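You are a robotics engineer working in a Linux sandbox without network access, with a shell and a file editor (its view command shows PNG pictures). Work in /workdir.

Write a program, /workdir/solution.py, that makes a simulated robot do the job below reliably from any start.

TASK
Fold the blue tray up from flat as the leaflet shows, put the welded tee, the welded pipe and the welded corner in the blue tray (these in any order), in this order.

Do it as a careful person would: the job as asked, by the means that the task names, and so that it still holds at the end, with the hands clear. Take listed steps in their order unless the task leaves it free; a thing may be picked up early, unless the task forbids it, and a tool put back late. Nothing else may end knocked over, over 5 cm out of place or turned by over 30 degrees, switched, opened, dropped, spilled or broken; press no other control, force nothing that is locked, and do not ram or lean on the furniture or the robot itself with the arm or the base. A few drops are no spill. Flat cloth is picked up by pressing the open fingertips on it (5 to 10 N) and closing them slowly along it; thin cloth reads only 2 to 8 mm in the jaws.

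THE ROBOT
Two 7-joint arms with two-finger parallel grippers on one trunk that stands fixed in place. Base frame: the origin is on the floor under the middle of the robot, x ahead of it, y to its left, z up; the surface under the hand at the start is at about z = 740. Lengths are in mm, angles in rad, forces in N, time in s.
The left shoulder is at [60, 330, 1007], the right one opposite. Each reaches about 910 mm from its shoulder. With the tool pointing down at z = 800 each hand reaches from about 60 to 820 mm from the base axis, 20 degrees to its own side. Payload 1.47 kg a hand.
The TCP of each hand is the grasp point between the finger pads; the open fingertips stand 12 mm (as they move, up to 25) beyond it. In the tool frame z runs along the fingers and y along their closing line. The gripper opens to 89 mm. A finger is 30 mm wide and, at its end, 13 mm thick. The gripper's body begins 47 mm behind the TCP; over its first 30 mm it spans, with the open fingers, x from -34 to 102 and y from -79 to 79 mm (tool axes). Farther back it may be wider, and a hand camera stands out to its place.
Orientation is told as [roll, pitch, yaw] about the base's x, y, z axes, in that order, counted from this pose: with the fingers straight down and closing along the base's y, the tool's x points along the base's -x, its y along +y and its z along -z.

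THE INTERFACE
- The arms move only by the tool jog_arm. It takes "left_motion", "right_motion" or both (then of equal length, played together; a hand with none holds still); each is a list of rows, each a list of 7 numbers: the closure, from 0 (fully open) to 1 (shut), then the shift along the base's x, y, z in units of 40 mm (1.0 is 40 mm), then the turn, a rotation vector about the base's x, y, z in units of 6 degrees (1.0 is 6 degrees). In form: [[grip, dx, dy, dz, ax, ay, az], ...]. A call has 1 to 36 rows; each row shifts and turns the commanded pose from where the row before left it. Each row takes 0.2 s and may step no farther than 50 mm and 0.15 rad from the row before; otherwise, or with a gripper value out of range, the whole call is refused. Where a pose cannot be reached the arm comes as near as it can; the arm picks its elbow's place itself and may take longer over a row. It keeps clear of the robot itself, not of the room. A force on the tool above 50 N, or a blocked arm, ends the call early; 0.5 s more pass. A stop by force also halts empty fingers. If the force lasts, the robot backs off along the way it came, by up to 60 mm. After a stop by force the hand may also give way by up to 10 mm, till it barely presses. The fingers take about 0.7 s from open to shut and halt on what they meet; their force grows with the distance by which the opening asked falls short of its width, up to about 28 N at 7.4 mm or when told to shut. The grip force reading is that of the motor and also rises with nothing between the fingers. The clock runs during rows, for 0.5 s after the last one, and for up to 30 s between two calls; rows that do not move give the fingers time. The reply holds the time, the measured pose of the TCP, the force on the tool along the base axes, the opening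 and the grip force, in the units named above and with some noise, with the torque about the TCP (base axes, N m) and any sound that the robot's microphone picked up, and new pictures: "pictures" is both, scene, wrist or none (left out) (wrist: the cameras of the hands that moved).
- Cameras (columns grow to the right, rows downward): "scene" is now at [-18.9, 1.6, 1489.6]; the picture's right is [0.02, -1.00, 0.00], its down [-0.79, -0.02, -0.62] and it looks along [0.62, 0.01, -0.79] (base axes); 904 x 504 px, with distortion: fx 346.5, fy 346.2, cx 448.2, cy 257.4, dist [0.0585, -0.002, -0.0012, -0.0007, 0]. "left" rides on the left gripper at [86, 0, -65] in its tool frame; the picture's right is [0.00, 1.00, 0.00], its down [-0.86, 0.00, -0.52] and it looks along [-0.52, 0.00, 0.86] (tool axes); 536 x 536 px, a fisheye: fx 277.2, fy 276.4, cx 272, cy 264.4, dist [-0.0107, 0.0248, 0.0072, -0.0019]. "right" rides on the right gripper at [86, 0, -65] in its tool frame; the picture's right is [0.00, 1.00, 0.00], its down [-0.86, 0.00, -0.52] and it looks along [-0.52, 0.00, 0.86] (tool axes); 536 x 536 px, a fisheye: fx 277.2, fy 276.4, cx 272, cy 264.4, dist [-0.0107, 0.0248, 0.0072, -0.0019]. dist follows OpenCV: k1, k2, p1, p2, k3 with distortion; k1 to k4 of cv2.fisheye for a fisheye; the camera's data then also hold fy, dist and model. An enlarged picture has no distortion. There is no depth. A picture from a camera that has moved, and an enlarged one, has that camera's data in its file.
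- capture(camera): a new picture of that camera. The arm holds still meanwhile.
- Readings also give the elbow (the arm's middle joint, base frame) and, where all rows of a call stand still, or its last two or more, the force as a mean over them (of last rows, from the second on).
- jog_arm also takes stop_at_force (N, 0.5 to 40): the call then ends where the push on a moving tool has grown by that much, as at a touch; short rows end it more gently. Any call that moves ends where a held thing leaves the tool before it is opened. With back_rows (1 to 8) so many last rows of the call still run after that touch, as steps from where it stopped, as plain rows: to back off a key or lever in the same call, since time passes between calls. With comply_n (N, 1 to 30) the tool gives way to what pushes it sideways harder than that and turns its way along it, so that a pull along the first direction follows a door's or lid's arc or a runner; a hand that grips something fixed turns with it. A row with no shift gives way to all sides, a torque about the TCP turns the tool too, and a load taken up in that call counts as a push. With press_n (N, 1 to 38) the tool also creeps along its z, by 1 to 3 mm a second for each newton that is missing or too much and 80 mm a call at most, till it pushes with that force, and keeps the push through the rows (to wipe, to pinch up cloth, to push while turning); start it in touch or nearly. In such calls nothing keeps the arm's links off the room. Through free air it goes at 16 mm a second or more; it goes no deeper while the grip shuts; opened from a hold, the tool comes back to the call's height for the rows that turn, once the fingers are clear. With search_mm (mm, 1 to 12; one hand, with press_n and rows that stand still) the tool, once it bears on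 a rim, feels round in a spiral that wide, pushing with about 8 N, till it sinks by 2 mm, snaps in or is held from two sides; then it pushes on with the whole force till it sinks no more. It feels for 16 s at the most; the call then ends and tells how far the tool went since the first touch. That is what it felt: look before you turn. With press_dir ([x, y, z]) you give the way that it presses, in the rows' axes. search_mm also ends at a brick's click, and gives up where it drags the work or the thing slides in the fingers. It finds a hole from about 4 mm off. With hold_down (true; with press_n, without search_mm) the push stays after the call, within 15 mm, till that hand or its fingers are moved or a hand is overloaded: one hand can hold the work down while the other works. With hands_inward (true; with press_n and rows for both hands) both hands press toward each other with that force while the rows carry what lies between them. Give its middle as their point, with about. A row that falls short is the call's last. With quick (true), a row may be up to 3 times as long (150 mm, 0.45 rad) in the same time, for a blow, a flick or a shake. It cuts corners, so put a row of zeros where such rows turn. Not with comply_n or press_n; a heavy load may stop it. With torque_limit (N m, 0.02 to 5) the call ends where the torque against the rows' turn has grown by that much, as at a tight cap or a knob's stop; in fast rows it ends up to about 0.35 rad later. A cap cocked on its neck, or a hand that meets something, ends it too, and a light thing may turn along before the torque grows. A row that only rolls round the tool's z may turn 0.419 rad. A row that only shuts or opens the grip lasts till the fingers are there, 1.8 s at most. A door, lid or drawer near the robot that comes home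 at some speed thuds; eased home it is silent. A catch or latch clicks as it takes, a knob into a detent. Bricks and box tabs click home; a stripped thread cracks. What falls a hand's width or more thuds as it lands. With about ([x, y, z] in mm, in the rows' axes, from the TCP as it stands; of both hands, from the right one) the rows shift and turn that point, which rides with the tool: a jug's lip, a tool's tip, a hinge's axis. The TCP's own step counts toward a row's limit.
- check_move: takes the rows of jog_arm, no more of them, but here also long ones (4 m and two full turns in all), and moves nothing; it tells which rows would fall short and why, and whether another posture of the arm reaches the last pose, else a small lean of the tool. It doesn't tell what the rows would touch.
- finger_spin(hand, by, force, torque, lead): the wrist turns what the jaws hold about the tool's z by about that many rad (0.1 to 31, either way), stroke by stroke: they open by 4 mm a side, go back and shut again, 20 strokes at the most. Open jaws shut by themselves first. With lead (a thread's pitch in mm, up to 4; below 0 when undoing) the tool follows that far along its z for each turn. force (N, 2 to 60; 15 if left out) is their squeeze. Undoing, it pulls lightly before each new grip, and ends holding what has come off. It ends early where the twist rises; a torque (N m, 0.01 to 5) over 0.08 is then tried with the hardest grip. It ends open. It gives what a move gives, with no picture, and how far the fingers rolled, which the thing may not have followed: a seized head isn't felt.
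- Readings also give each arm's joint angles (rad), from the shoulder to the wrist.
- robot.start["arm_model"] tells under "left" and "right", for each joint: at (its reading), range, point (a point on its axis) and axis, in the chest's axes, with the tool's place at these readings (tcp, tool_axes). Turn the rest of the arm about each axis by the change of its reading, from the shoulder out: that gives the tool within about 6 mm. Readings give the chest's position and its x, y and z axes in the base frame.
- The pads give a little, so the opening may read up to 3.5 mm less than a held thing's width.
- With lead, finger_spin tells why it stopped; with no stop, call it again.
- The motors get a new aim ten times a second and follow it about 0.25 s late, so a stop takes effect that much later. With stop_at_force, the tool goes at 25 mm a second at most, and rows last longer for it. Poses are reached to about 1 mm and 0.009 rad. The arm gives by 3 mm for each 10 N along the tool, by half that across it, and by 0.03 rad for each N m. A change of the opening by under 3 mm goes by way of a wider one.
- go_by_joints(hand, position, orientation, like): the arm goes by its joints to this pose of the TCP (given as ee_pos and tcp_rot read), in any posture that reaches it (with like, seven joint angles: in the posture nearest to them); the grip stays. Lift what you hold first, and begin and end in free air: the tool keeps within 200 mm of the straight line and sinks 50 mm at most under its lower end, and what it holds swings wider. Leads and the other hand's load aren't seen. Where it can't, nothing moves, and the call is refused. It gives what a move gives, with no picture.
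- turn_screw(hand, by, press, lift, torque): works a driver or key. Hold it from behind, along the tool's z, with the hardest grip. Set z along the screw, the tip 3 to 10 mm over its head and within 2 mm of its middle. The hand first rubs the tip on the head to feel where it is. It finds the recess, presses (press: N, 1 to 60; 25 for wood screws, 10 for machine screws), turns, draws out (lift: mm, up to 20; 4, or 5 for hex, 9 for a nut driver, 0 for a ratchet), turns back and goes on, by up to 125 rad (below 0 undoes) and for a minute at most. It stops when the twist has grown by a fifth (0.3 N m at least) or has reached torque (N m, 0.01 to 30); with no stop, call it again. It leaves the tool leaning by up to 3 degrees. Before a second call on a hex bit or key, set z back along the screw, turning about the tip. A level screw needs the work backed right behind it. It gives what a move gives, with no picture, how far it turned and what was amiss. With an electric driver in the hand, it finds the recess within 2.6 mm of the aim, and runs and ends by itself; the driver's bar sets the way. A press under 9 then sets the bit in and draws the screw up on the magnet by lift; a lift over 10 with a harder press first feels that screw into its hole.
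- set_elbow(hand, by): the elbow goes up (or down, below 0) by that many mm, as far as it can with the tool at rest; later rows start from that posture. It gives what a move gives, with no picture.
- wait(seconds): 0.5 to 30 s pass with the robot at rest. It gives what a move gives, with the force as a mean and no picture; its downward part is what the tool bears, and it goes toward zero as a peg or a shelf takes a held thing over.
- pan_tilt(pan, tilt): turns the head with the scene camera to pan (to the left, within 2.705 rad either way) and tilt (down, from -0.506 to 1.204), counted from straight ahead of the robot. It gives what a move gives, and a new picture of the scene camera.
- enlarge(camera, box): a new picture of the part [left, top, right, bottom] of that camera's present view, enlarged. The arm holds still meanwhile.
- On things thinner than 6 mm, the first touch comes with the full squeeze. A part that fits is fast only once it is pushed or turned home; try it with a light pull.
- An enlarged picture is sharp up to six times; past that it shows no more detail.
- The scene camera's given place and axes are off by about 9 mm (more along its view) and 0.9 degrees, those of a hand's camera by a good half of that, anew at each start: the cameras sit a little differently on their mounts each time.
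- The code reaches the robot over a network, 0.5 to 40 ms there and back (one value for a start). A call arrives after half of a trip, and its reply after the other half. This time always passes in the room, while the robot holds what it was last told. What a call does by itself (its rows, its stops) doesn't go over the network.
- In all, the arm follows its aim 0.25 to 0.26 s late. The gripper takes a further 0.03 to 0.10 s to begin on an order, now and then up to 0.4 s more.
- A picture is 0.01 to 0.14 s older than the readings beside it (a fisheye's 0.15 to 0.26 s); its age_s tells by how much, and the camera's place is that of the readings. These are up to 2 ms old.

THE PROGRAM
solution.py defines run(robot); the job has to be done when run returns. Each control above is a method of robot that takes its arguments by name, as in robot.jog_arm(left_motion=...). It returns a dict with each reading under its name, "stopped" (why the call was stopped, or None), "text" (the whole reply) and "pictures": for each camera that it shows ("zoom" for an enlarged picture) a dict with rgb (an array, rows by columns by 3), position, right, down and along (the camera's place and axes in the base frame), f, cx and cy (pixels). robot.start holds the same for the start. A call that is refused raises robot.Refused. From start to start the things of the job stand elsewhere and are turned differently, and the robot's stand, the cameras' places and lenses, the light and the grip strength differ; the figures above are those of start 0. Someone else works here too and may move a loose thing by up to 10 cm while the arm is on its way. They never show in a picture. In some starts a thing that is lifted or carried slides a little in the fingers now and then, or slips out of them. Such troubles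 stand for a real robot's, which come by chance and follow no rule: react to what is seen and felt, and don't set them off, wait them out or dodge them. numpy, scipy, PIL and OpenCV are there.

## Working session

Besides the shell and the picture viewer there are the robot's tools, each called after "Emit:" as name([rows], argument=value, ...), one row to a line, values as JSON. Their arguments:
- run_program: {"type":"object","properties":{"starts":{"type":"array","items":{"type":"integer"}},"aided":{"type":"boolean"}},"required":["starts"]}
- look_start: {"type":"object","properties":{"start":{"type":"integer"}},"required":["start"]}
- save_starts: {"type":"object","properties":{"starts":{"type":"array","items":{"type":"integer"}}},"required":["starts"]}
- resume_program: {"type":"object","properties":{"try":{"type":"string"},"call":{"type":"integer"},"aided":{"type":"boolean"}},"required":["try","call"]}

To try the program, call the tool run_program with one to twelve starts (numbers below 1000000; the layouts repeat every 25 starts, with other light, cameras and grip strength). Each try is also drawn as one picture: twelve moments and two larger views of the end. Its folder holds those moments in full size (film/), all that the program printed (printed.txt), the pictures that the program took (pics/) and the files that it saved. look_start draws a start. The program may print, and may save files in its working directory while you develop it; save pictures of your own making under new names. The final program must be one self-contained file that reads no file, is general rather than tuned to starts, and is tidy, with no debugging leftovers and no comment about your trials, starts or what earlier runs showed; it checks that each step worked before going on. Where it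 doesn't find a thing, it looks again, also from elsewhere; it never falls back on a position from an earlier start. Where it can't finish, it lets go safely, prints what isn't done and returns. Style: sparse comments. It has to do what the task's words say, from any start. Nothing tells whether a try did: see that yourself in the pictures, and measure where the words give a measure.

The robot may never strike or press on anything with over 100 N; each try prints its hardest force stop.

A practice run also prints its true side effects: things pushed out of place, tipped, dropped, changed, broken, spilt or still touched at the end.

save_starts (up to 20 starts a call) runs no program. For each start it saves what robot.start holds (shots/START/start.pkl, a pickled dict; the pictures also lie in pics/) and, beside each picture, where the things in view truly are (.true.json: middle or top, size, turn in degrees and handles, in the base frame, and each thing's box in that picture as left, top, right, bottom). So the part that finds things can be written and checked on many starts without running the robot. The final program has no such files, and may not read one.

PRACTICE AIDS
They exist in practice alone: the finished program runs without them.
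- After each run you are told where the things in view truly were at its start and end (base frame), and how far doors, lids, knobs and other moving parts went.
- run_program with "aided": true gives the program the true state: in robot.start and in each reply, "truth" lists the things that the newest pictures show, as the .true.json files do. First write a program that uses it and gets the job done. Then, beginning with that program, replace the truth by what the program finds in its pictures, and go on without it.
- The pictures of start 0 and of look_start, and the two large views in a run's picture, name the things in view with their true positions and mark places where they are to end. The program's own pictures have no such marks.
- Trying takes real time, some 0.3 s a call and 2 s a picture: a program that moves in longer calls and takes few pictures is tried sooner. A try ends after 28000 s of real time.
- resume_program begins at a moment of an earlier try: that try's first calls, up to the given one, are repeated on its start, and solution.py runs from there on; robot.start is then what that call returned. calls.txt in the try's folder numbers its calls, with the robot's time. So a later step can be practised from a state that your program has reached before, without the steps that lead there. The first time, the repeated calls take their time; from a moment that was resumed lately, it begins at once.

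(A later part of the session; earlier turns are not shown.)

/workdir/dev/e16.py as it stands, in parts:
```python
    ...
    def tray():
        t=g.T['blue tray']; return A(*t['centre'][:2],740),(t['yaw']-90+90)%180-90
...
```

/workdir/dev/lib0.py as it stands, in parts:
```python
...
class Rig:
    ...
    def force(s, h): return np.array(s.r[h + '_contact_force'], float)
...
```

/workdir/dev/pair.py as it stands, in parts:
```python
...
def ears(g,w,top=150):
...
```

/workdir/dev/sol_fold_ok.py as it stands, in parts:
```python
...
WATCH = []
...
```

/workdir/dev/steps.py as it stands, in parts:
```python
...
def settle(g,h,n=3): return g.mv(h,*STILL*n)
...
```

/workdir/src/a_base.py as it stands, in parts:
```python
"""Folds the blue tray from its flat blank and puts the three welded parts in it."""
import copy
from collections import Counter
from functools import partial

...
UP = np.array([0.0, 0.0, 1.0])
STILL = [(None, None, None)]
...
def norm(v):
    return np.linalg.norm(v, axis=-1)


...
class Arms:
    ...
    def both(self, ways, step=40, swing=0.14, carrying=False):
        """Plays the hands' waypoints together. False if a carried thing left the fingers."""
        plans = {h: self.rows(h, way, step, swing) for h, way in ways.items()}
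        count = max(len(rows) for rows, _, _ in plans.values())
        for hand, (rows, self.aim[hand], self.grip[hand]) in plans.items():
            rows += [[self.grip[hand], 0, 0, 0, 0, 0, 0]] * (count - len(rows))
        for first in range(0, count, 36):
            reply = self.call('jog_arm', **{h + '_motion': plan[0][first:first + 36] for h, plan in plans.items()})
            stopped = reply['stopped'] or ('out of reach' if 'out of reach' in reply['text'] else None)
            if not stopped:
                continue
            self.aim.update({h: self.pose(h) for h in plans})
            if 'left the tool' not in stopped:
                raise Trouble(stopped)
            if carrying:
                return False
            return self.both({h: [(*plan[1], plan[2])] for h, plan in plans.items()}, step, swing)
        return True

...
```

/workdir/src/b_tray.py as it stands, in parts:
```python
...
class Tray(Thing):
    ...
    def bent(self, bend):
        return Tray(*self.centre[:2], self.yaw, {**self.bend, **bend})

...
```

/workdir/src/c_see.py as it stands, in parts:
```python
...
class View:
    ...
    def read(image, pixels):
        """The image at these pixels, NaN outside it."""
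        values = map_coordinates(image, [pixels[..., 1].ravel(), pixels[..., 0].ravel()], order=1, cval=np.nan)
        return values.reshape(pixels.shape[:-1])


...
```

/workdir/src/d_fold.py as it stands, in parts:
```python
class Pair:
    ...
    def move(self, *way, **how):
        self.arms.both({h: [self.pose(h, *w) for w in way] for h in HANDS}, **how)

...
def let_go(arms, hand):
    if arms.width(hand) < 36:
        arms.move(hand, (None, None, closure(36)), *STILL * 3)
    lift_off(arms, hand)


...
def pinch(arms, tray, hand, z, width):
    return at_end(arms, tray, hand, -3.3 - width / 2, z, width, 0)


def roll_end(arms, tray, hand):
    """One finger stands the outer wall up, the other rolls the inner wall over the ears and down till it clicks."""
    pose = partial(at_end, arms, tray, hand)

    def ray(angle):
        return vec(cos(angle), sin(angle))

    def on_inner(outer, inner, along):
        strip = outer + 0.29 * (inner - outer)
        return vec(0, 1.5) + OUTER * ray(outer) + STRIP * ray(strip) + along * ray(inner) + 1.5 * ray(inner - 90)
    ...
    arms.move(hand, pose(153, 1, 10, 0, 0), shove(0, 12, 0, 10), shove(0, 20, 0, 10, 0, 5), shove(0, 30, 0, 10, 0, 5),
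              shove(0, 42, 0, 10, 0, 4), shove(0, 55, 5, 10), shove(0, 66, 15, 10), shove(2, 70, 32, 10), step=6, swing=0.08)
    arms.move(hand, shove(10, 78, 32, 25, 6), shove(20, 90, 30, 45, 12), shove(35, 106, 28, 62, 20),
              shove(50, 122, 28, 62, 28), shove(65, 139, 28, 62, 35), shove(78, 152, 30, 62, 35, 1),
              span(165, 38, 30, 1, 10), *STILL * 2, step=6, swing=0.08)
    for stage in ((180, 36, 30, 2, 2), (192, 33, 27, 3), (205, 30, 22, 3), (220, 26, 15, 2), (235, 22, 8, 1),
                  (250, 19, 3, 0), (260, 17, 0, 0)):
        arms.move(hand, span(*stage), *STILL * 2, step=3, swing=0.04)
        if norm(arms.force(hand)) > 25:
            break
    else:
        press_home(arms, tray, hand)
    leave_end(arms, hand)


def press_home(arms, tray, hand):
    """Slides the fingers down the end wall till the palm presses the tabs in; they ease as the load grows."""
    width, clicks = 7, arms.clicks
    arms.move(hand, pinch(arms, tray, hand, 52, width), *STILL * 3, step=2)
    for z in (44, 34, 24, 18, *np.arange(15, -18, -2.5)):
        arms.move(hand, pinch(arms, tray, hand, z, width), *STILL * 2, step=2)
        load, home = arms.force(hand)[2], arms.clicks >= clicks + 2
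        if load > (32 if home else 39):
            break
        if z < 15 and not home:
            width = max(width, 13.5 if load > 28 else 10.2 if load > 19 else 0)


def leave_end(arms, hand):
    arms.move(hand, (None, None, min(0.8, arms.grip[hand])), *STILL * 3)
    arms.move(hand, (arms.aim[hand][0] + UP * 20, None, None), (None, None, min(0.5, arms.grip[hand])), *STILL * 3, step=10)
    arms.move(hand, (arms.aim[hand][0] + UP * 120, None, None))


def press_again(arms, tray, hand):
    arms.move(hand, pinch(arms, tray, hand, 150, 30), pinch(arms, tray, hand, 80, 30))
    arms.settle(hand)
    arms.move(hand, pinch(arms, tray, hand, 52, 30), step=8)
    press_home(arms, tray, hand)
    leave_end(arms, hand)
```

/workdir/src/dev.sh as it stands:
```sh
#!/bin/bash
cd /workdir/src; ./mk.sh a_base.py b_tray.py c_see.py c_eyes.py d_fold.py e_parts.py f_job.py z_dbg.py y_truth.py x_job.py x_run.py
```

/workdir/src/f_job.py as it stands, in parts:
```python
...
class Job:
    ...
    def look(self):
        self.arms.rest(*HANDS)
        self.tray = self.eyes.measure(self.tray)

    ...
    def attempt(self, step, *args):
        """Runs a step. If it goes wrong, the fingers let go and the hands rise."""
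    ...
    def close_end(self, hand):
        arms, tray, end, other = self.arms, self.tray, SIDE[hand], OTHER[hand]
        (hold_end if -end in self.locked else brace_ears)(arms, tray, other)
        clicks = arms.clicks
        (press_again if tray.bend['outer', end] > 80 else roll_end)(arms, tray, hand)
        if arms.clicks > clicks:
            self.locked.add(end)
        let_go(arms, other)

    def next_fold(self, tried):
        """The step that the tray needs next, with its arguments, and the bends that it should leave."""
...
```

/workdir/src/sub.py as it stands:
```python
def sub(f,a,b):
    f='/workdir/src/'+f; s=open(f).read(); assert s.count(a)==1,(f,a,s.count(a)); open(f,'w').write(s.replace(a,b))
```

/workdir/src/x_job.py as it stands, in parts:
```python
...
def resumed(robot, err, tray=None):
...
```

```bash
cd /workdir/src; cat > /tmp/ed.py <<'EOF'
from sub import sub
s=open('/workdir/src/d_fold.py').read()
i=s.index("        if norm(arms.force(hand)) > 25:\n            break\n    else:")
s=s[:i]+'''        if norm(arms.force(hand)) > 25:
            return False
    arms.move(hand, pinch(arms, tray, hand, 52, 7), *STILL * 3, step=2)
    return True


def pinch_end(arms, tray, hand):
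    """Takes an end wall that is rolled but not locked between the fingers."""
    arms.move(hand, pinch(arms, tray, hand, 150, 30), pinch(arms, tray, hand, 80, 30))
    arms.settle(hand)
    arms.move(hand, pinch(arms, tray, hand, 52, 30), step=8)
    arms.move(hand, pinch(arms, tray, hand, 52, 7), *STILL * 3, step=2)
    return True


def press_home(arms, tray, hand):
    """With the end wall lightly between the fingers: slides down it till the palm presses the tabs in."""
    clicks = arms.clicks
    for z in (44, 34, 24):
        arms.move(hand, pinch(arms, tray, hand, z, 7), *STILL * 2, step=2)
    for width in (7, 9, 5):
        arms.move(hand, pinch(arms, tray, hand, 20, width), *STILL * 3, step=2)
        for z in np.arange(15, -18, -2.5):
            arms.move(hand, pinch(arms, tray, hand, z, width), *STILL * 2, step=2)
            if arms.force(hand)[2] > (30 if arms.clicks >= clicks + 2 else 36):
                break
        if arms.clicks > clicks:
            return


def leave_end(arms, hand):
    arms.move(hand, (None, None, min(0.8, arms.grip[hand])), *STILL * 3)
    arms.move(hand, (arms.aim[hand][0] + UP * 20, None, None), (None, None, min(0.5, arms.grip[hand])), *STILL * 3, step=10)
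    arms.move(hand, (arms.aim[hand][0] + UP * 120, None, None))
'''
open('/workdir/src/d_fold.py','w').write(s)
sub('d_fold.py','rolls the inner wall over the ears and down till it clicks."""','rolls the inner wall over the ears. True if it ends pinched."""')
sub('f_job.py','''        (press_again if tray.bend['outer', end] > 80 else roll_end)(arms, tray, hand)
        if arms.clicks > clicks:
            self.locked.add(end)
        let_go(arms, other)
''','''        pinched = (pinch_end if tray.bend['outer', end] > 80 else roll_end)(arms, tray, hand)
        let_go(arms, other)
        if pinched:
            press_home(arms, tray, hand)
        if arms.clicks > clicks:
            self.locked.add(end)
        leave_end(arms, hand)
''')
EOF
python3 /tmp/ed.py; grep -h "out of reach" ../runs/0[67]*/log.txt | head -5
cat > x_run.py <<'EOF'
ERR = {'scene': [-0.09, -0.84, 0.69, 6.54, 0.14, -14.31], 'left': [-0.11, -0.53, 0.56, -0.29, 2.8, -3.94], 'right': [0.14, 0.07, 0.12, 4.9, -4.65, -5.99]}
_ph = press_home
def press_home(arms, tray, hand):
    WATCH[:] = [hand]
    _ph(arms, tray, hand)
    WATCH[:] = []
def MAIN(robot):
    job = resumed(robot, ERR, (483.4, 45.0, 1.7, 76, 77, 90, 89, 94, 87, 0, 0, 0, 0, 0, 0))
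    job.look()
    for _ in range(6):
        step, exp = job.next_fold(Counter())
        if not step: break
        job.attempt(*step); job.tray = job.tray.bent(exp); job.look()
EOF
./dev.sh
```

```text
  > 416 right hand out of reach, approached as far as the arm can: row 8 (row 8: joint 1, 7 at its end (1 is at the shoulder); short by 24.0 mm and 0.017 rad)
  > 387 left hand out of reach, approached as far as the arm can: row 1 (row 1: the arm can't take that pose from this posture; short by 0.0 mm and 0.052 rad)
close_end: out of reach
  > 485 right hand out of reach, approached as far as the arm can: row 6 (row 6: joint 1, 7 at its end (1 is at the shoulder); short by 10.0 mm and 0.017 rad)
  > 196 right hand out of reach, approached as far as the arm can: row 8 (row 8: joint 1, 7 at its end (1 is at the shoulder); short by 14.0 mm and 0.017 rad)Traceback (most recent call last):
  File "/tmp/ed.py", line 1, in <module>
    from sub import sub
ModuleNotFoundError: No module named 'sub'
```

Emit:
resume_program(try="063_start27", call=265, aided=true)

```text
start 27: the program ran to its end; ended at 807 s after 165 calls; force stops 0; side effects: none; picture: runs/073_start27/film.png
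truly, at the start (base frame, mm): blue tray middle [664.0, 166.0, 741.0], turned -86.0 degrees; welded tee middle [454.0, 110.0, 758.0], turned 80.0 degrees; blue tray inside top [668.0, 166.0, 743.0], turned -86.0 degrees; welded pipe middle [439.0, -338.0, 760.0], turned -121.0 degrees; welded corner middle [540.0, -497.0, 758.0], turned -152.0 degrees; blue tray front wall middle [566.0, 158.0, 741.0], turned to 0.0 degrees (shut 90.0, open 0.0); blue tray left front ear middle [557.0, 293.0, 741.0], turned to 0.0 degrees (shut 90.0, open 0.0); blue tray right front ear middle [578.0, 24.0, 741.0], turned to 0.0 degrees (shut 90.0, open 0.0); blue tray left outer wall middle [653.0, 305.0, 741.0], turned to 0.0 degrees (shut 90.0, open 0.0); blue tray left wall top middle [651.0, 340.0, 741.0], turned to 0.0 degrees (shut 90.0, open 0.0); blue tray left inner wall middle [648.0, 374.0, 741.0], turned to 0.0 degrees (shut 90.0, open 0.0); blue tray right outer wall middle [675.0, 26.0, 741.0], turned to 0.0 degrees (shut 90.0, open 0.0); blue tray right inner wall middle [680.0, -43.0, 741.0], turned to 0.0 degrees (shut 90.0, open 0.0); blue tray right wall top middle [677.0, -9.0, 741.0], turned to 0.0 degrees (shut 90.0, open 0.0)
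truly, at the end (base frame, mm): blue tray middle [481.0, 44.0, 741.0], turned -89.0 degrees; welded tee middle [600.0, -291.0, 758.0], turned 35.0 degrees; blue tray inside top [485.0, 44.0, 743.0], turned -89.0 degrees; welded pipe middle [439.0, -338.0, 760.0], turned -121.0 degrees; welded corner middle [540.0, -497.0, 758.0], turned -152.0 degrees; blue tray left wall top middle [479.0, 149.0, 805.0], turned to 83.4 degrees (shut 90.0, open 0.0); blue tray left outer wall middle [479.0, 153.0, 773.0], turned to 89.6 degrees (shut 90.0, open 0.0); blue tray left front ear middle [442.0, 148.0, 772.0], turned to 89.6 degrees (shut 90.0, open 0.0); blue tray left inner wall middle [479.0, 145.0, 774.0], turned to 95.9 degrees (shut 90.0, open 0.0); blue tray left back ear middle [516.0, 150.0, 772.0], turned to 89.6 degrees (shut 90.0, open 0.0); blue tray right wall top middle [483.0, -61.0, 805.0], turned to 88.7 degrees (shut 90.0, open 0.0)
truly, parts that move: blue tray front wall turns from 90 (shut) to 0 (open) degrees: 0 at the start, 0 to 92 on the way, 89.8 at the end; blue tray left front ear turns from 90 (shut) to 0 (open) degrees: 0 at the start, 0 to 90.1 on the way, 89.6 at the end; blue tray right front ear turns from 90 (shut) to 0 (open) degrees: 0 at the start, 0 to 90.7 on the way, 89.6 at the end; blue tray left outer wall turns from 90 (shut) to 0 (open) degrees: 0 at the start, -0.1 to 90.5 on the way, 89.6 at the end; blue tray left wall top turns from 90 (shut) to 0 (open) degrees: 0 at the start, -0.1 to 86.4 on the way, 83.4 at the end; blue tray left inner wall turns from 90 (shut) to 0 (open) degrees: 0 at the start, 0 to 135.9 on the way, 95.9 at the end; blue tray right outer wall turns from 90 (shut) to 0 (open) degrees: 0 at the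 start, -0.1 to 90.4 on the way, 89.6 at the end; blue tray right inner wall turns from 90 (shut) to 0 (open) degrees: 0 at the start, 0 to 120.4 on the way, 90.6 at the end
164 481.6 44.8 1.2 W 90 89 E+ 90 90 E- 90 90 F+ 90 90 90 F- 90 90 90 | 481.0 44.0 1.0 W 89 90 E+ 90 90 E- 90 90 F+ 90 83 96 F- 90 89 91
```

```bash
cd /workdir/src; export PYTHONPATH=/workdir/src; python3 /tmp/ed.py && cat > /tmp/ed2.py <<'EOF'
from sub import sub
sub('a_base.py','''            stopped = reply['stopped'] or ('out of reach' if 'out of reach' in reply['text'] else None)
''','''            short = [float(mm) + 60 * float(rad) for mm, rad in re.findall(r'short by ([\\d.]+) mm and ([\\d.]+) rad', reply['text'])]
            stopped = reply['stopped'] or ('out of reach' if max(short, default=0) > 6 else None)
''')
sub('a_base.py','import copy\n','import copy\nimport re\n')
EOF
python3 /tmp/ed2.py; ./dev.sh; grep -c pinch_end ../solution.py; cut -c1-150 ../runs/073_start27/log.txt | tail -45
```

```text
2
3 484.9 42.2 1.5 W 77 76 E+ 89 88 E- 92 87 F+ -0 -0 -0 F- 0 -1 1 | 485.0 41.0 2.0 W 0 0 E+ 89 88 E- 0 0 F+ -0 0 -0 F- 0 0 -0
>> 3 prise_flaps 0
28 484.5 43.8 1.6 W 77 76 E+ 89 88 E- 92 88 F+ 0 1 12 F- 1 1 11 | 484.0 43.0 2.0 W 77 76 E+ 89 88 E- 91 90 F+ 0 -0 14 F- 0 -0 13
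>> 28 tuck_walls left
50 482.9 43.0 2.0 W 82 81 E+ 89 88 E- 91 90 F+ 0 3 11 F- 1 1 11 | 483.0 42.0 2.0 W 83 81 E+ 89 88 E- 90 89 F+ 0 -0 14 F- 0 -0 13
>> 50 close_end left
   STOP 62 stopped in row 5 (left hand): the held thing left the tool; the commanded pose is now the measured one
    68 0 p [475.2 147.2  80.4] [-0.6  1.8  0.1] w 12.8 90 22 248 | 90 90 92 89 | 483 44 2
    70 0 p [475.9 147.1  78.7] [-4.7  6.3 18.5] w 12.8 90 28 252 | 90 90 92 89 | 483 44 2
    72 0 p [477.7 146.9  69.2] [-1.8  4.8 16.4] w 13.4 90 40 259 | 90 90 92 89 | 483 44 2
    74 0 p [478.3 147.9  56.9] [ 0.1  3.3 11. ] w 11.3 90 52 266 | 90 90 92 89 | 483 44 2
    76 0 p [477.8 148.4  49.2] [-0.2  2.4  8.4] w 10.3 90 56 268 | 90 90 92 89 | 483 44 2
    78 0 p [477.5 148.4  45.9] [0.2 3.  7. ] w 9.5 90 58 269 | 90 90 92 89 | 483 44 2
    80 0 p [477.6 148.5  44.8] [ 0.6  4.8 10.2] w 9.5 90 59 270 | 90 90 92 89 | 483 44 2
    82 0 p [477.3 148.4  43.9] [-0.7  6.1 15.8] w 9.1 90 60 270 | 90 90 92 89 | 483 44 2
    84 0 p [477.3 148.3  43.2] [-0.8  5.7 18.3] w 9.1 90 65 270 | 90 90 92 89 | 483 44 2
  > 85 heard: click, click
    86 0 p [477.5 148.2  41.2] [-0.8  5.1 20.2] w 9.7 90 80 270 | 90 90 92 89 | 483 44 2
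    88 0 p [477.5 147.8  40.9] [-3.2  7.4 27.3] w 9.7 90 80 270 | 90 90 92 89 | 483 43 2
   STOP 89 stopped in row 3 (left hand): the held thing left the tool; the commanded pose is now the measured one
    91 0 p [477.6 145.9  40.1] [-3.6  6.9 33.6] w 9.7 90 86 271 | 90 90 92 89 | 481 41 1
105 482.4 41.5 1.2 W 89 89 E+ 90 90 E- 88 88 F+ 89 90 90 F- 0 1 13 | 482.0 41.0 1.0 W 89 90 E+ 90 90 E- 88 85 F+ 90 85 94 F- 0 -0 13
>> 105 close_end right
   STOP 117 stopped in row 5 (right hand): the held thing left the tool; the commanded pose is now the measured one
    123 0 p [481.  -61.9  80.4] [ 0.9  2.5 -1.4] w 9.2 90 57 268 | 90 90 89 90 | 481 43 1
    125 0 p [482.2 -61.7  75.5] [-0.6  2.5  7.3] w 9.2 90 59 269 | 90 90 89 90 | 481 43 1
    127 0 p [482.1 -61.7  64.9] [0.  2.4 7.1] w 9.2 90 61 270 | 90 90 89 90 | 481 44 1
    129 0 p [482.6 -61.9  55.2] [-0.3  2.3  6.6] w 9.2 90 61 270 | 90 90 89 90 | 481 43 1
    131 0 p [482.7 -61.7  49.5] [-1.7  0.8  6.9] w 9.2 90 61 270 | 90 90 89 90 | 481 44 1
    133 0 p [482.8 -61.7  47. ] [0.3 1.7 7. ] w 9.2 90 61 270 | 90 90 89 90 | 481 44 1
    135 0 p [482.6 -61.7  44.7] [1.3 1.9 7.1] w 9.2 90 61 270 | 90 90 89 90 | 481 44 1
    137 0 p [482.6 -61.7  44.3] [ 0.2  2.5 10.4] w 9.2 90 61 270 | 90 90 89 90 | 481 44 1
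    139 0 p [482.4 -61.5  43.3] [-2.3  0.8 16. ] w 9.2 90 66 270 | 90 90 89 90 | 481 44 1
    141 0 p [482.3 -61.8  41.7] [-2.3  0.5 18.7] w 9.6 90 80 270 | 90 90 89 90 | 481 44 1
  > 142 heard: click, click
    143 0 p [482.4 -61.8  41.4] [-3.   0.  21.6] w 9.6 90 80 270 | 90 90 89 90 | 481 44 1
    145 0 p [482.4 -61.5  40.7] [-5.2 -1.  28.6] w 9.6 90 85 270 | 90 90 89 90 | 481 44 1
    147 0 p [482.5 -61.5  40.5] [-4.6 -1.  32. ] w 9.6 90 86 270 | 90 90 89 90 | 481 44 1
    149 0 p [482.5 -61.5  40. ] [-6.7 -2.  37.5] w 9.6 90 90 270 | 90 90 89 90 | 481 44 1
  > 159 right hand out of reach, approached as far as the arm can: row 8 (row 8: joint 1, 7 at its end (1 is at the shoulder); short by 14.0 mm and 0.
164 481.6 44.8 1.2 W 90 89 E+ 90 90 E- 90 90 F+ 90 90 90 F- 90 90 90 | 481.0 44.0 1.0 W 89 90 E+ 90 90 E- 90 90 F+ 90 83 96 F- 90 89 91
```

Emit:
resume_program(try="063_start27", call=265, aided=true)

```text
start 27: the program ran to its end; ended at 801 s after 161 calls; force stops 0; side effects: none; picture: runs/074_start27/film.png
truly, at the start (base frame, mm): blue tray middle [664.0, 166.0, 741.0], turned -86.0 degrees; welded tee middle [454.0, 110.0, 758.0], turned 80.0 degrees; blue tray inside top [668.0, 166.0, 743.0], turned -86.0 degrees; welded pipe middle [439.0, -338.0, 760.0], turned -121.0 degrees; welded corner middle [540.0, -497.0, 758.0], turned -152.0 degrees; blue tray front wall middle [566.0, 158.0, 741.0], turned to 0.0 degrees (shut 90.0, open 0.0); blue tray left front ear middle [557.0, 293.0, 741.0], turned to 0.0 degrees (shut 90.0, open 0.0); blue tray right front ear middle [578.0, 24.0, 741.0], turned to 0.0 degrees (shut 90.0, open 0.0); blue tray left outer wall middle [653.0, 305.0, 741.0], turned to 0.0 degrees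 (shut 90.0, open 0.0); blue tray left wall top middle [651.0, 340.0, 741.0], turned to 0.0 degrees (shut 90.0, open 0.0); blue tray left inner wall middle [648.0, 374.0, 741.0], turned to 0.0 degrees (shut 90.0, open 0.0); blue tray right outer wall middle [675.0, 26.0, 741.0], turned to 0.0 degrees (shut 90.0, open 0.0); blue tray right inner wall middle [680.0, -43.0, 741.0], turned to 0.0 degrees (shut 90.0, open 0.0); blue tray right wall top middle [677.0, -9.0, 741.0], turned to 0.0 degrees (shut 90.0, open 0.0)
truly, at the end (base frame, mm): blue tray middle [484.0, 41.0, 741.0], turned -89.0 degrees; welded tee middle [600.0, -291.0, 758.0], turned 35.0 degrees; blue tray inside top [488.0, 41.0, 743.0], turned -89.0 degrees; welded pipe middle [439.0, -338.0, 760.0], turned -121.0 degrees; welded corner middle [540.0, -497.0, 758.0], turned -152.0 degrees; blue tray left wall top middle [482.0, 146.0, 805.0], turned to 83.8 degrees (shut 90.0, open 0.0); blue tray left outer wall middle [482.0, 150.0, 773.0], turned to 89.6 degrees (shut 90.0, open 0.0); blue tray left front ear middle [443.0, 145.0, 774.0], turned to 89.5 degrees (shut 90.0, open 0.0); blue tray left inner wall middle [482.0, 142.0, 774.0], turned to 95.5 degrees (shut 90.0, open 0.0); blue tray left back ear middle [521.0, 147.0, 774.0], turned to 89.6 degrees (shut 90.0, open 0.0); blue tray right wall top middle [486.0, -64.0, 805.0], turned to 84.3 degrees (shut 90.0, open 0.0)
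truly, parts that move: blue tray front wall turns from 90 (shut) to 0 (open) degrees: 0 at the start, 0 to 92 on the way, 85 at the end; blue tray left front ear turns from 90 (shut) to 0 (open) degrees: 0 at the start, 0 to 90.1 on the way, 89.5 at the end; blue tray right front ear turns from 90 (shut) to 0 (open) degrees: 0 at the start, 0 to 90.9 on the way, 89.5 at the end; blue tray left outer wall turns from 90 (shut) to 0 (open) degrees: 0 at the start, -0.1 to 90.5 on the way, 89.6 at the end; blue tray left wall top turns from 90 (shut) to 0 (open) degrees: 0 at the start, -0.2 to 86.4 on the way, 83.8 at the end; blue tray left inner wall turns from 90 (shut) to 0 (open) degrees: 0 at the start, 0 to 135.3 on the way, 95.5 at the end; blue tray right outer wall turns from 90 (shut) to 0 (open) degrees: 0 at the start, -0.1 to 90.5 on the way, 89.5 at the end; blue tray right inner wall turns from 90 (shut) to 0 (open) degrees: 0 at the start, 0 to 130.2 on the way, 95 at the end
160 484.9 41.6 1.2 W 87 85 E+ 90 90 E- 90 90 F+ 90 90 90 F- 90 90 90 | 484.0 41.0 1.0 W 86 85 E+ 90 90 E- 90 90 F+ 90 84 96 F- 90 84 95
```

```bash
cd /workdir/src; cut -c1-150 ../runs/074_start27/log.txt | tail -42; grep -l -i leaflet ../dev/e*.py | tail; ls ../runs | sed -n 1,200p | tr '\n' ' '
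```

```text
3 484.9 42.2 1.5 W 77 76 E+ 89 88 E- 92 88 F+ -0 -0 -0 F- 0 -0 1 | 485.0 41.0 2.0 W 0 0 E+ 89 88 E- 0 0 F+ -0 0 -0 F- 0 0 -0
>> 3 prise_flaps 0
28 485.4 44.2 1.6 W 77 77 E+ 89 88 E- 92 88 F+ 0 1 12 F- 1 1 11 | 485.0 44.0 2.0 W 77 76 E+ 89 88 E- 91 90 F+ 0 -0 14 F- 0 -1 13
>> 28 tuck_walls left
50 484.3 43.0 1.7 W 82 81 E+ 89 88 E- 90 90 F+ 0 2 10 F- 1 2 11 | 485.0 42.0 2.0 W 82 81 E+ 89 88 E- 90 89 F+ 0 -0 14 F- 0 -1 13
>> 50 close_end left
   STOP 62 stopped in row 5 (left hand): the held thing left the tool; the commanded pose is now the measured one
    71 0 p [477.7 146.4  78.9] [-5.   5.3 19.3] w 12.4 90 30 253 | 90 90 89 90 | 484 43 1
    73 0 p [479.3 146.1  70.2] [-2.4  4.7 18.8] w 12.8 90 40 259 | 90 90 89 90 | 484 43 1
    75 0 p [480. 147.  58.] [ 1.4  4.  11. ] w 11.2 90 52 266 | 90 90 89 90 | 484 43 1
    77 0 p [480.  147.4  51.9] [2.2 3.  8.1] w 10.0 90 56 268 | 90 90 89 90 | 484 43 1
    79 0 p [479.3 147.2  46. ] [0.4 2.7 7.1] w 9.5 90 59 270 | 90 90 89 90 | 485 43 2
    81 0 p [478.9 146.7  44.7] [1.1 1.6 9. ] w 9.0 90 60 270 | 90 90 89 90 | 485 42 2
    83 0 p [479.1 146.8  44.1] [ 0.4  3.5 12.6] w 9.0 90 61 270 | 90 90 89 90 | 485 42 2
    85 0 p [479.  146.5  43.4] [-0.9  3.8 18.8] w 9.0 90 66 270 | 90 90 88 88 | 485 42 2
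  > 86 heard: click, click
    87 0 p [478.9 146.1  41.7] [-1.7  3.9 20.9] w 9.7 90 80 270 | 90 90 86 84 | 485 41 2
    89 0 p [478.9 145.7  41.4] [-3.5  5.3 25.4] w 9.7 90 80 270 | 90 90 86 84 | 485 41 2
    91 0 p [479.  145.8  40.9] [-2.7  5.  30. ] w 9.7 90 82 270 | 90 90 86 84 | 485 41 2
    93 0 p [479.  145.3  40.2] [-4.4  8.  35.6] w 9.7 90 86 271 | 90 90 86 84 | 485 41 1
105 484.4 41.1 1.9 W 87 84 E+ 90 90 E- 90 87 F+ 89 90 90 F- -0 -1 15 | 484.0 41.0 2.0 W 86 85 E+ 90 90 E- 88 85 F+ 90 85 94 F- 0 -1 13
>> 105 close_end right
    126 0 p [485.8 -64.3  79.4] [-3.1 -2.4 14.6] w 11.1 90 42 259 | 90 90 86 85 | 484 40 2
    128 0 p [487.3 -64.2  69.8] [-0.6 -2.2 13.5] w 11.1 90 50 264 | 90 90 86 85 | 484 40 2
    130 0 p [486.8 -64.6  58.1] [ 1.7 -1.8  9.3] w 10.1 90 57 269 | 90 90 86 85 | 484 40 2
    132 0 p [486.  -64.2  53.2] [ 0.3 -0.8  7.6] w 9.1 90 60 270 | 90 90 86 85 | 485 41 2
    134 0 p [486.2 -64.3  48.4] [ 0.3 -1.4  7.7] w 9.1 90 60 270 | 90 90 86 85 | 485 41 2
    136 0 p [486.1 -64.1  46.3] [ 1.6 -1.1  7.3] w 9.1 90 60 270 | 90 90 86 85 | 485 41 1
    138 0 p [485.8 -63.6  44.5] [ 0.6 -1.4  8.5] w 9.1 90 61 270 | 90 90 86 85 | 485 41 1
    140 0 p [485.8 -63.6  44. ] [-3.3 -1.6 15.1] w 9.1 90 61 270 | 90 90 86 85 | 485 41 1
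    142 0 p [485.9 -63.8  43.6] [-4.4 -1.5 18.9] w 9.1 90 66 270 | 90 90 86 85 | 485 41 1
  > 143 heard: click, click
    144 0 p [486.  -63.8  41.7] [-4.6 -2.4 22.3] w 9.8 90 80 270 | 90 90 86 85 | 485 41 2
    146 0 p [486.1 -63.7  41.4] [-7.  -4.1 28.1] w 9.8 90 81 270 | 90 90 86 85 | 485 42 2
    148 0 p [486.2 -63.6  40.6] [-4.3 -4.1 31.7] w 9.8 90 85 270 | 90 90 86 85 | 485 42 2
  > 155 right hand out of reach, approached as far as the arm can: row 8 (row 8: joint 1, 7 at its end (1 is at the shoulder); short by 25.0 mm and 0.
160 484.9 41.6 1.2 W 87 85 E+ 90 90 E- 90 90 F+ 90 90 90 F- 90 90 90 | 484.0 41.0 1.0 W 86 85 E+ 90 90 E- 90 90 F+ 90 84 96 F- 90 84 95
002_start0 003_start7 004_start7 005_start7 006_start7 007_start7 008_start7 009_start7 010_start7 011_start7 012_start7 013_start7 014_start7 015_start7 016_start7 017_start7 018_start7 019_start7 020_start7 021_start7 022_start7 023_start7 024_start7 025_start7 026_start7 027_start7 028_start7 029_start7 030_start7 031_start7 032_start7 033_start7 034_start7 035_start7 036_start8 037_start8 038_start0 038_start8 039_start33 040_start8 041_start3 041_start8 042_start3 042_start8 043_start3 044_start3 044_start8 045_start0 045_start3 046_start3 047_start3 048_start0 048_start4 048_start9 049_start0 049_start4 050_start6 050_start9 051_start6 052_start6 053_start6 054_start7 055_start7 056_start6 057_start6 058_start25 058_start26 058_start27 058_start28 058_start29 058_start30 058_start32 058_start33 058_start34 058_start35 058_start36 059_start31 060_start26 060_start27 060_start35 061_start26 062_start26 063_start27 063_start30 063_start32 064_start30 065_start30 066_start27 067_start27 068_start27 069_start27 070_start27 071_start27 072_start27 073_start27 074_start27 
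```

```bash
cd /workdir; cp solution.py dev/sol_074.py; for r in 036_start8 037_start8 038_start0 040_start8 041_start3 042_start3 043_start3 044_start3 045_start0 046_start3 047_start3 048_start0 048_start9 049_start0 049_start4 050_start9; do echo "== $r: $(ls runs/$r | tr '\n' ' ') pics: $(ls runs/$r/pics 2>/dev/null | grep -c png)"; done; ls shots | tr '\n' ' '
```

```text
== 036_start8: calls.txt film.png log.pkl printed.txt solution.py  pics: 0
== 037_start8: calls.txt film.png log.pkl printed.txt solution.py  pics: 0
== 038_start0: calls.txt film.png log.pkl printed.txt solution.py  pics: 0
== 040_start8: calls.txt film.png log.pkl printed.txt solution.py  pics: 0
== 041_start3: calls.txt film.png log.pkl printed.txt solution.py top0.png top1.png top2.png  pics: 0
== 042_start3: calls.txt film.png log.pkl printed.txt solution.py top.png  pics: 0
== 043_start3: calls.txt film.png log.pkl printed.txt solution.py top.png  pics: 0
== 044_start3: calls.txt film.png log.pkl printed.txt solution.py  pics: 0
== 045_start0: calls.txt film.png log.pkl printed.txt solution.py  pics: 0
== 046_start3: calls.txt film.png log.pkl printed.txt solution.py top023.png top087.png  pics: 0
== 047_start3: calls.txt film.png log.pkl printed.txt solution.py  pics: 0
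== 048_start0: calls.txt film.png log.pkl printed.txt solution.py top.png  pics: 0
== 048_start9: calls.txt film.png log.pkl printed.txt solution.py top.png  pics: 0
== 049_start0: calls.txt film.png log.pkl printed.txt solution.py top.png  pics: 0
== 049_start4: calls.txt film.png log.pkl printed.txt solution.py top.png  pics: 0
== 050_start9: calls.txt film.png printed.txt rec.pkl solution.py  pics: 0
0 1 10 11 2 3 4 5 6 7 8 9 
```

```bash
cd /workdir; for e in e17 e18 e19 e20 e21; do echo "=== $e"; cut -c1-200 dev/$e.py | head -60; done
```

```text
=== e17
def carry(g,goal,pull):
    g.cap(); t=Tray(g); a0=t.a
    ax=0 if abs(a0)>35 else 1
    be=(a0 if ax==0 else a0+90)%180
    e=129.5 if ax==0 else 239
    S=15 if ax==0 else 9
    p=Pair(g,t,ax); c0=t.c.copy()
    off=rz(be)@A(0,40,0) if ax==0 else A(0,0,0)
    def put(c,turn):
        t.c=c+rz(turn)@off
        for h in HANDS:
            p.u[h]=rz(be+turn)@A(p.sg[h],0,0); p.B[h]=rz(be+turn-(180 if h=='right' else 0))@R0
    put(c0,0)
    p.go((e+14,110)); p.go((e+14,20)); resync(g,*HANDS); p.land(e+14)
    p.go((e+2,0,1,0,1.5),step=4)
    for i in range(3): p.track(e,0,S,2); print(p.txt())
    c1=c0-A(pull,0,0); n=int(pull/25)+1; m=int(max(abs(a0)/12,np.linalg.norm(goal-c1[:2])/40))+1
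    for c,turn in [(c0+(c1-c0)*f,0) for f in np.linspace(0,1,n+1)[1:]]+[(c1+(A(*goal,740)-c1)*f,-a0*f) for f in np.linspace(0,1,m+1)[1:]]:
        put(c,turn)
        g.go(**{h:[p.pose(h,e+p.b[h][0],0,1,S,2)] for h in HANDS},step=6,turn=.04)
        p.track(e,0,S,2); g.cap('left'); g.cap('right'); g.angles(f'{c[:2]} {a0+turn:.0f} {p.txt()} {g.force("left")} {g.force("right")}')
    p.go((e+10,2),step=5); p.go((e+10,120)); look(g,'done')
def run(robot):
    g = Rig(robot); g.cap(); t=Tray(g)
    far=t.c[0]+max(239*abs(sn(t.a))+63*abs(cs(t.a)),150*abs(sn(t.a))+130*abs(cs(t.a)))
    carry(g,A(520,t.c[1]*.6),max(20,far-710))
=== e18
def run(robot):
    g = Rig(robot); g.cap(); t=Tray(g)
    fx,fy={591:(735,195),519:(716,55),618:(750,150),575:(745,175),564:(735,305)}[min((591,519,618,575,564),key=lambda v:abs(v-t.c[0]))]
    g.go(right=[(A(400,-420,1000),)], left=[(A(520,fy+130,950),rz(105)@R0),(None,rz(210)@R0)])
    R=rz(-55)@ry(-65)@rz(-90)@R0
    g.mv('left',(A(fx-40,fy+110,900),R),(A(fx+10,fy+80,832),R)); c=g.cap('left')['pictures']['left']
    u,v=project(c,A(fx-8,fy-130,748)[None])[0]; g.take(robot.enlarge(camera='left',box=[int(u-45),int(v-45),int(u+45),int(v+45)]))
    for n,v in g.T.items():
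        if v.get('centre',[0])[0]>690: print(n,v['centre'],v.get('now'),v.get('pivot'),v.get('handles'),v.get('tilt'))
=== e19
def run(robot):
    g = Rig(robot)
    g.go(left=[(A(430,400,950),R0)],right=[(A(400,-400,950),R0)]); g.cap(); t=Tray(g)
    foot,y,sx,push={618:(748,90,520,'left'),575:(752,-70,500,'right'),564:(736,240,510,'left')}[min((618,575,564),key=lambda v:abs(v-t.c[0]))]
    h=OTHER[push]; e=1 if h=='left' else -1
    spot=A(sx,y+(30 if push=='right' else 0),740)
    R=rx(-14*e)@ry(-14)@R0; P=lambda z: spot+UP*z-R@A(15,8*e,24.5)
    Rr=rx(15*e)@ry(-8)@R0; Q=lambda x,z: (A(x,y,740+z)-Rr@A(-15,0,24.5),Rr,1)
    g.go(**{push:[Q(foot-30,150),Q(foot-15,35)]}); g.go(**{h:[(P(100),R,1),(P(18),)]}); resync(g,*HANDS)
    g.mv(h,(P(5),),step=4)
    g.mv(h,*STILL*15,press_n=34,press_dir=[0,0,-1],hold_down=True); g.cap(h); g.angles(f'pin {g.pos(h)} {g.force(h)}')
    for x in range(foot+4,foot+75,7):
        r=g.mv(push,Q(x,22),*STILL*2,step=3); g.cap(h); g.angles(f'{x} {g.pos(push)} {g.force(push)} {g.force(h)}')
        if r['stopped'] or np.linalg.norm(g.force(push))>38: break
    g.mv(push,Q(x-40,30),Q(x-50,150)); g.sync(h); g.mv(h,(P(20),),step=5); g.mv(h,(P(150),)); g.go(left=[(A(400,450,1000),R0)],right=[(A(400,-450,1000),R0)])
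    c=g.zoom_at(A(620,50,740),200)['pictures']['zoom']; g.angles('end'); topview(c,f'top.png')
=== e20
def topview(c,name,x0=930,x1=330,y0=420,y1=-420,k=1.2):
    X,Y=np.meshgrid(np.arange(x0,x1,-k),np.arange(y0,y1,-k),indexing='ij'); uv=project(c,np.c_[X.ravel(),Y.ravel(),np.full(X.size,742)]).astype('f4').reshape(*X.shape,2)
    im=cv2.remap(c['rgb'],uv[...,0],uv[...,1],cv2.INTER_CUBIC)
    for x in range(400,900,50): cv2.line(im,(0,int((x0-x)/k)),(2000,int((x0-x)/k)),(255,255,0),1); cv2.putText(im,str(x),(2,int((x0-x)/k)),0,.4,(255,255,0))
    cv2.imwrite(name,im[...,::-1])
=== e21
def run(robot):
    g = Rig(robot)
    g.go(left=[(A(430,400,950),R0)],right=[(A(400,-400,950),R0)]); c=g.zoom_at(A(620,50,740),200)['pictures']['zoom']; topview(c,'top.png')
    for n,v in g.T.items():
        if v.get('centre',[0])[0]>660: print(n,v['centre'],v.get('now'),v.get('pivot'),v.get('handles'),v.get('yaw'))
```

```bash
cd /workdir; python3 - <<'EOF'
import cv2,numpy as np
fs=['runs/048_start0/top.png','runs/043_start3/top.png','runs/049_start4/top.png','runs/048_start9/top.png','runs/041_start3/top0.png','runs/046_start3/top087.png']
ims=[cv2.resize(cv2.imread(f),(560,400)) for f in fs]
cv2.imwrite('/tmp/m.png',np.vstack([np.hstack(ims[:3]),np.hstack(ims[3:])]))
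EOF
for r in 037_start8 040_start8 044_start3 045_start0 046_start3 047_start3 049_start0 049_start4; do echo "== $r"; cut -c1-220 runs/$r/printed.txt | tail -16; done; ls pics | head -30
```

```text
== 037_start8
   STOP stopped in row 10 (left hand): the force on the tool passed its limit at 50 N (the readings are from after the stop); the commanded pose is now the me
32.8 [-0.7 -0.4  5.8] 0.02 [509.3  96.7 754.7] [586.  82. 740.] 66.0
want [488.  92. 740.] 62.0 got (array([586.,  81., 740.]), 67.0)
40.1 [ 0.5 -1.4  7.8] 0.03 [583.7  80.6 755.1] [582.  81. 740.] 66.0
40.9 [ 1.5 -1.7  5.9] 0.0 [583.6  80.7 754.5] [582.  81. 740.] 67.0
42.3 [ 2.5 -1.3  5.3] 0.03 [583.9  81.7 753.5] [582.  81. 740.] 67.0
43.7 [ 0.2  0.9 10. ] 0.06 [584.1  81.7 753. ] [582.  80. 740.] 67.0
45.1 [1.1 0.5 9.2] 0.08 [583.4  81.5 752.6] [581.  80. 740.] 67.0
46.5 [-0.9  1.9  9. ] 0.05 [583.8  81.1 752.2] [581.  79. 740.] 67.0
want [586.  81. 740.] 47.0 got (array([579.,  80., 740.]), 66.0)
55.7 [ 2.8 -1.5  3.7] -0.01 [577.5  79.7 755. ] [575.  80. 740.] 66.0
56.5 [ 1.2 -1.   9.9] 0.09 [576.9  79.5 754.3] [575.  80. 740.] 66.0
57.9 [ 0.8 -2.7 11.6] -0.04 [576.6  86.3 753.6] [575.  80. 740.] 66.0
59.3 [-5.6 -1.1 30.2] 0.03 [575.4  98.7 753. ] [575.  80. 740.] 66.0
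60.7 [ 0.3 -1.6  3.8] -0.06 [577.4 110.1 752.6] [575.  81. 740.] 66.0
want [579. 110. 740.] 66.0 got (array([571.,  80., 740.]), 66.0)
== 040_start8
   !! hand gap 0
  > left hand out of reach, approached as far as the arm can: row 1 (row 1: the arm would meet the other arm; short by 4.0 mm and 0.0 rad)
757 [679.6 110.9 867. ] [-0.8  1.1 -0.2] [ 1.1 -1.2  3.3]  581 94 153/1
   !! hand gap 0
   STOP stopped in row 21 (left hand): the force on the tool passed its limit at 50 N (the readings are from after the stop) (hand on the other arm); the comm
  > left hand out of reach, approached as far as the arm can: row 21 (row 21: the arm would meet the other arm; short by 4.0 mm and 0.0 rad)
765 [713.3  96.5 824. ] [0.1 2.8 3.3] [-5.7 -9.3 20.2]  588 90 155/1
   !! hand gap 0
   STOP stopped in row 2 (left hand): the force on the tool passed its limit at 50 N (the readings are from after the stop) (hand on the other arm); the comma
  > left hand out of reach, approached as far as the arm can: row 2 (row 2: the arm would meet the other arm; short by 23.0 mm and 0.035 rad)
   !! hand gap 0
   !! hand gap 0
   STOP stopped in row 3 (right hand): the force on the tool passed its limit at 50 N (the readings are from after the stop); the commanded pose is now the me
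  > right hand out of reach, approached as far as the arm can: row 2 (row 2: the arm would meet the other arm; short by 20.0 mm and 0.0 rad)
   !! hand gap 14
end LBE=2 LFE=3 LOW=3 582 88 155/2
== 044_start3
right wall top [694.0, -146.0, 744.0] 0.0 [690.0, -146.0, 744.0] None None
leaflet [792.0, -156.0, 873.0] None None None 0
right inner wall [728.0, -148.0, 745.0] -0.4 [697.0, -146.0, 744.0] [[751.0, -150.0, 745.0]] None
== 045_start0
  File "solution.py", line 384, in run
    tug(g,'right',t(-65,135,0),t.R[:,0],A(748,95,740),A(1,0,0),far=70)
    ~~~^^^^^^^^^^^^^^^^^^^^^^^^^^^^^^^^^^^^^^^^^^^^^^^^^^^^^^^^^^^^^^^
  File "solution.py", line 362, in tug
    g.mv(fence,Q(-40,150),Q(-20,25)); g.mv(hook,(P(-8,100),R,1),(P(-8,20),)); resync(g,*HANDS)
                                      ~~~~^^^^^^^^^^^^^^^^^^^^^^^^^^^^^^^^^^
  File "solution.py", line 66, in mv
    def mv(s, h, *way, **kw): return s.go(**{h: list(way)}, **kw)
                                     ~~~~^^^^^^^^^^^^^^^^^^^^^^^^
  File "solution.py", line 290, in _go3
    r=_go2(s,**kw)
  File "solution.py", line 130, in _go
    if worst<3: raise RuntimeError('hands would meet')
                ^^^^^^^^^^^^^^^^^^^^^^^^^^^^^^^^^^^^^^
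RuntimeError: hands would meet
== 046_start3
   STOP stopped in row 3 (right hand): the force on the tool passed its limit at 50 N (the readings are from after the stop); the commanded pose is now the me
end ROW=2 526 -132 -3/0
  > left hand out of reach, approached as far as the arm can: row 16 (row 16: the arm would meet the other arm; short by 24.0 mm and 0.017 rad)
6 z 0.9 [ 2.1 -0.5  5.4] [ 0.3 -0.4  0.8] [ 667.2 -280.4] ROW=4 RWT=10 525 -132 -3/0
14 z 0.9 [ 1.8 -0.1  5.2] [-0.4  0.6  0.3] [ 667.2 -280.4]  519 -129 -3/0
24 z 1.4 [ 8.1 -3.1  2.6] [-5.2  2.   1.5] [ 665.5 -279.5] RWT=13 514 -127 -3/0
34 z 1.4 [15.2 -5.   7.1] [-10.7   3.2   1.4] [ 663.1 -277.6] ROW=1 510 -125 -3/0
44 z 1.8 [22.  -9.   9.4] [-16.6   5.2   3.4] [ 661.1 -275.8] RWT=15 507 -123 -3/0
54 z 2.0 [ 29.6 -13.6  11.7] [-22.8   7.2   7.5] [ 658.8 -273.5]  504 -121 -3/0
64 z 2.2 [ 38.  -14.9  15.4] [-30.    8.8   9.8] [ 656.5 -271.1]  501 -118 -3/0
64 z 2.2 [ 35.2 -13.5  19.4] [-30.    8.9   9.7] [ 656.3 -271. ]  500 -118 -2/0
64 z 2.2 [ 35.4 -12.9  17.4] [-30.    9.2  10. ] [ 656.3 -271. ]  500 -118 -2/0
  > left hand out of reach, approached as far as the arm can: row 3 (row 3: the arm would meet the other arm; short by 31.0 mm and 0.0 rad)
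end RWT=13 509 -128 -1/0
== 047_start3
leaflet [782.0, -136.0, 874.0] None None None 1
right inner wall [715.0, -131.0, 757.0] 6.8 [687.0, -131.0, 745.0] [[737.0, -132.0, 765.0]] None
== 049_start0
pin [529.5  91.5 768.5] [ -6.8 -12.3  33.5]  619 -34 74/1
752 [733.4  94.6 786. ] [-1.  -0.1 -0.3] [ -5.2 -12.7  33.3]  619 -34 74/1
759 [741.1  94.6 785.5] [ 1.   0.2 -0.4] [ -6.  -10.7  32.7]  619 -34 74/1
766 [745.   95.7 785.1] [-6.5  1.7  2.3] [ -5.5 -10.3  31.8]  619 -34 74/0
773 [749.1  93.9 785.7] [-16.3   3.7   4.8] [ 1.  -6.7 33.9]  621 -34 73/0
780 [752.8  92.6 786. ] [-20.8   3.9   5.6] [ 6.1 -2.3 32.2]  623 -34 73/0
787 [757.7  90.6 786.1] [-27.7   4.5   8.5] [10.9 -1.4 31.8] RBE=2 627 -35 72/0
794 [775.   94.7 785.3] [-0.3  0.2 -0.1] [10.  -0.1 32.8]  645 -30 72/0
801 [782.5  95.  785.7] [-0.2  0.6  1.3] [10.4  0.7 33. ]  650 -28 71/0
808 [789.2  95.7 785.3] [1.  0.2 0. ] [10.  -1.4 33.7]  655 -24 70/0
  > left hand out of reach, approached as far as the arm can: row 2 (row 2: joint 1 at its end (1 is at the shoulder); short by 4.0 mm and 0.0 rad)
815 [789.5  95.1 785.8] [-0.4 -0.8  0.8] [ 9.8 -1.4 34.4]  655 -24 70/0
  > left hand out of reach, approached as far as the arm can: row 2 (row 2: joint 1 at its end (1 is at the shoulder); short by 4.0 mm and 0.0 rad)
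822 [791.4  96.5 785.7] [-0.9  0.2  1.1] [10.6 -1.1 33.5]  656 -23 70/0
end  656 -23 70/0
== 049_start4
763 [746.1 -75.3 780.4] [-0.7  0.2  0.8] [-5.8  6.4 35.2]  580 -1 142/1
770 [753.3 -76.4 781.4] [-1.2  0.2 -0.1] [-5.4  5.6 35.4]  580 -1 142/1
777 [759.9 -76.7 781.2] [ 0.  -0.5 -0.4] [-4.6  2.4 30.4]  581 -1 142/1
784 [766.6 -76.  781.9] [ 0.2 -1.4 -0.6] [-5.7  5.6 35.6]  581 -1 142/1
791 [773.6 -76.5 783. ] [-2.3 -1.4  3.5] [-3.2  2.2 30.5] BW=2 582 -1 142/2
798 [777.2 -74.7 783.1] [-7.3  1.5  4.3] [-1.6  4.8 35.3]  584 0 142/1
  > right hand out of reach, approached as far as the arm can: row 3 (row 3: joint 1 at its end (1 is at the shoulder); short by 4.0 mm and 0.0 rad)
805 [779.4 -73.8 783.6] [-10.4   0.6   2.8] [ 0.2  3.6 34.9]  585 0 142/1
  > right hand out of reach, approached as far as the arm can: row 2 (row 2: joint 1 at its end (1 is at the shoulder); short by 5.0 mm and 0.0 rad)
812 [781.  -74.8 783.8] [-12.8  -1.1   6.1] [ 4.6  0.4 29.7]  586 0 142/1
  > right hand out of reach, approached as far as the arm can: row 2 (row 2: joint 1 at its end (1 is at the shoulder); short by 4.0 mm and 0.0 rad)
819 [782.2 -75.5 784.2] [-12.2  -0.2   5.2] [ 4.6  2.1 32.4]  587 1 142/1
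  > right hand out of reach, approached as far as the arm can: row 2 (row 2: joint 1 at its end (1 is at the shoulder); short by 5.0 mm and 0.0 rad)
826 [783.7 -76.3 784.1] [-10.9   1.3   5.5] [ 4.   3.5 34.9] LFE=0 588 1 142/1
   STOP stopped in row 4 (left hand): the force on the tool passed its limit at 50 N (the readings are from after the stop); the commanded pose is now the mea
end LFE=2 582 -1 144/1
a.png
b.png
m.png
```

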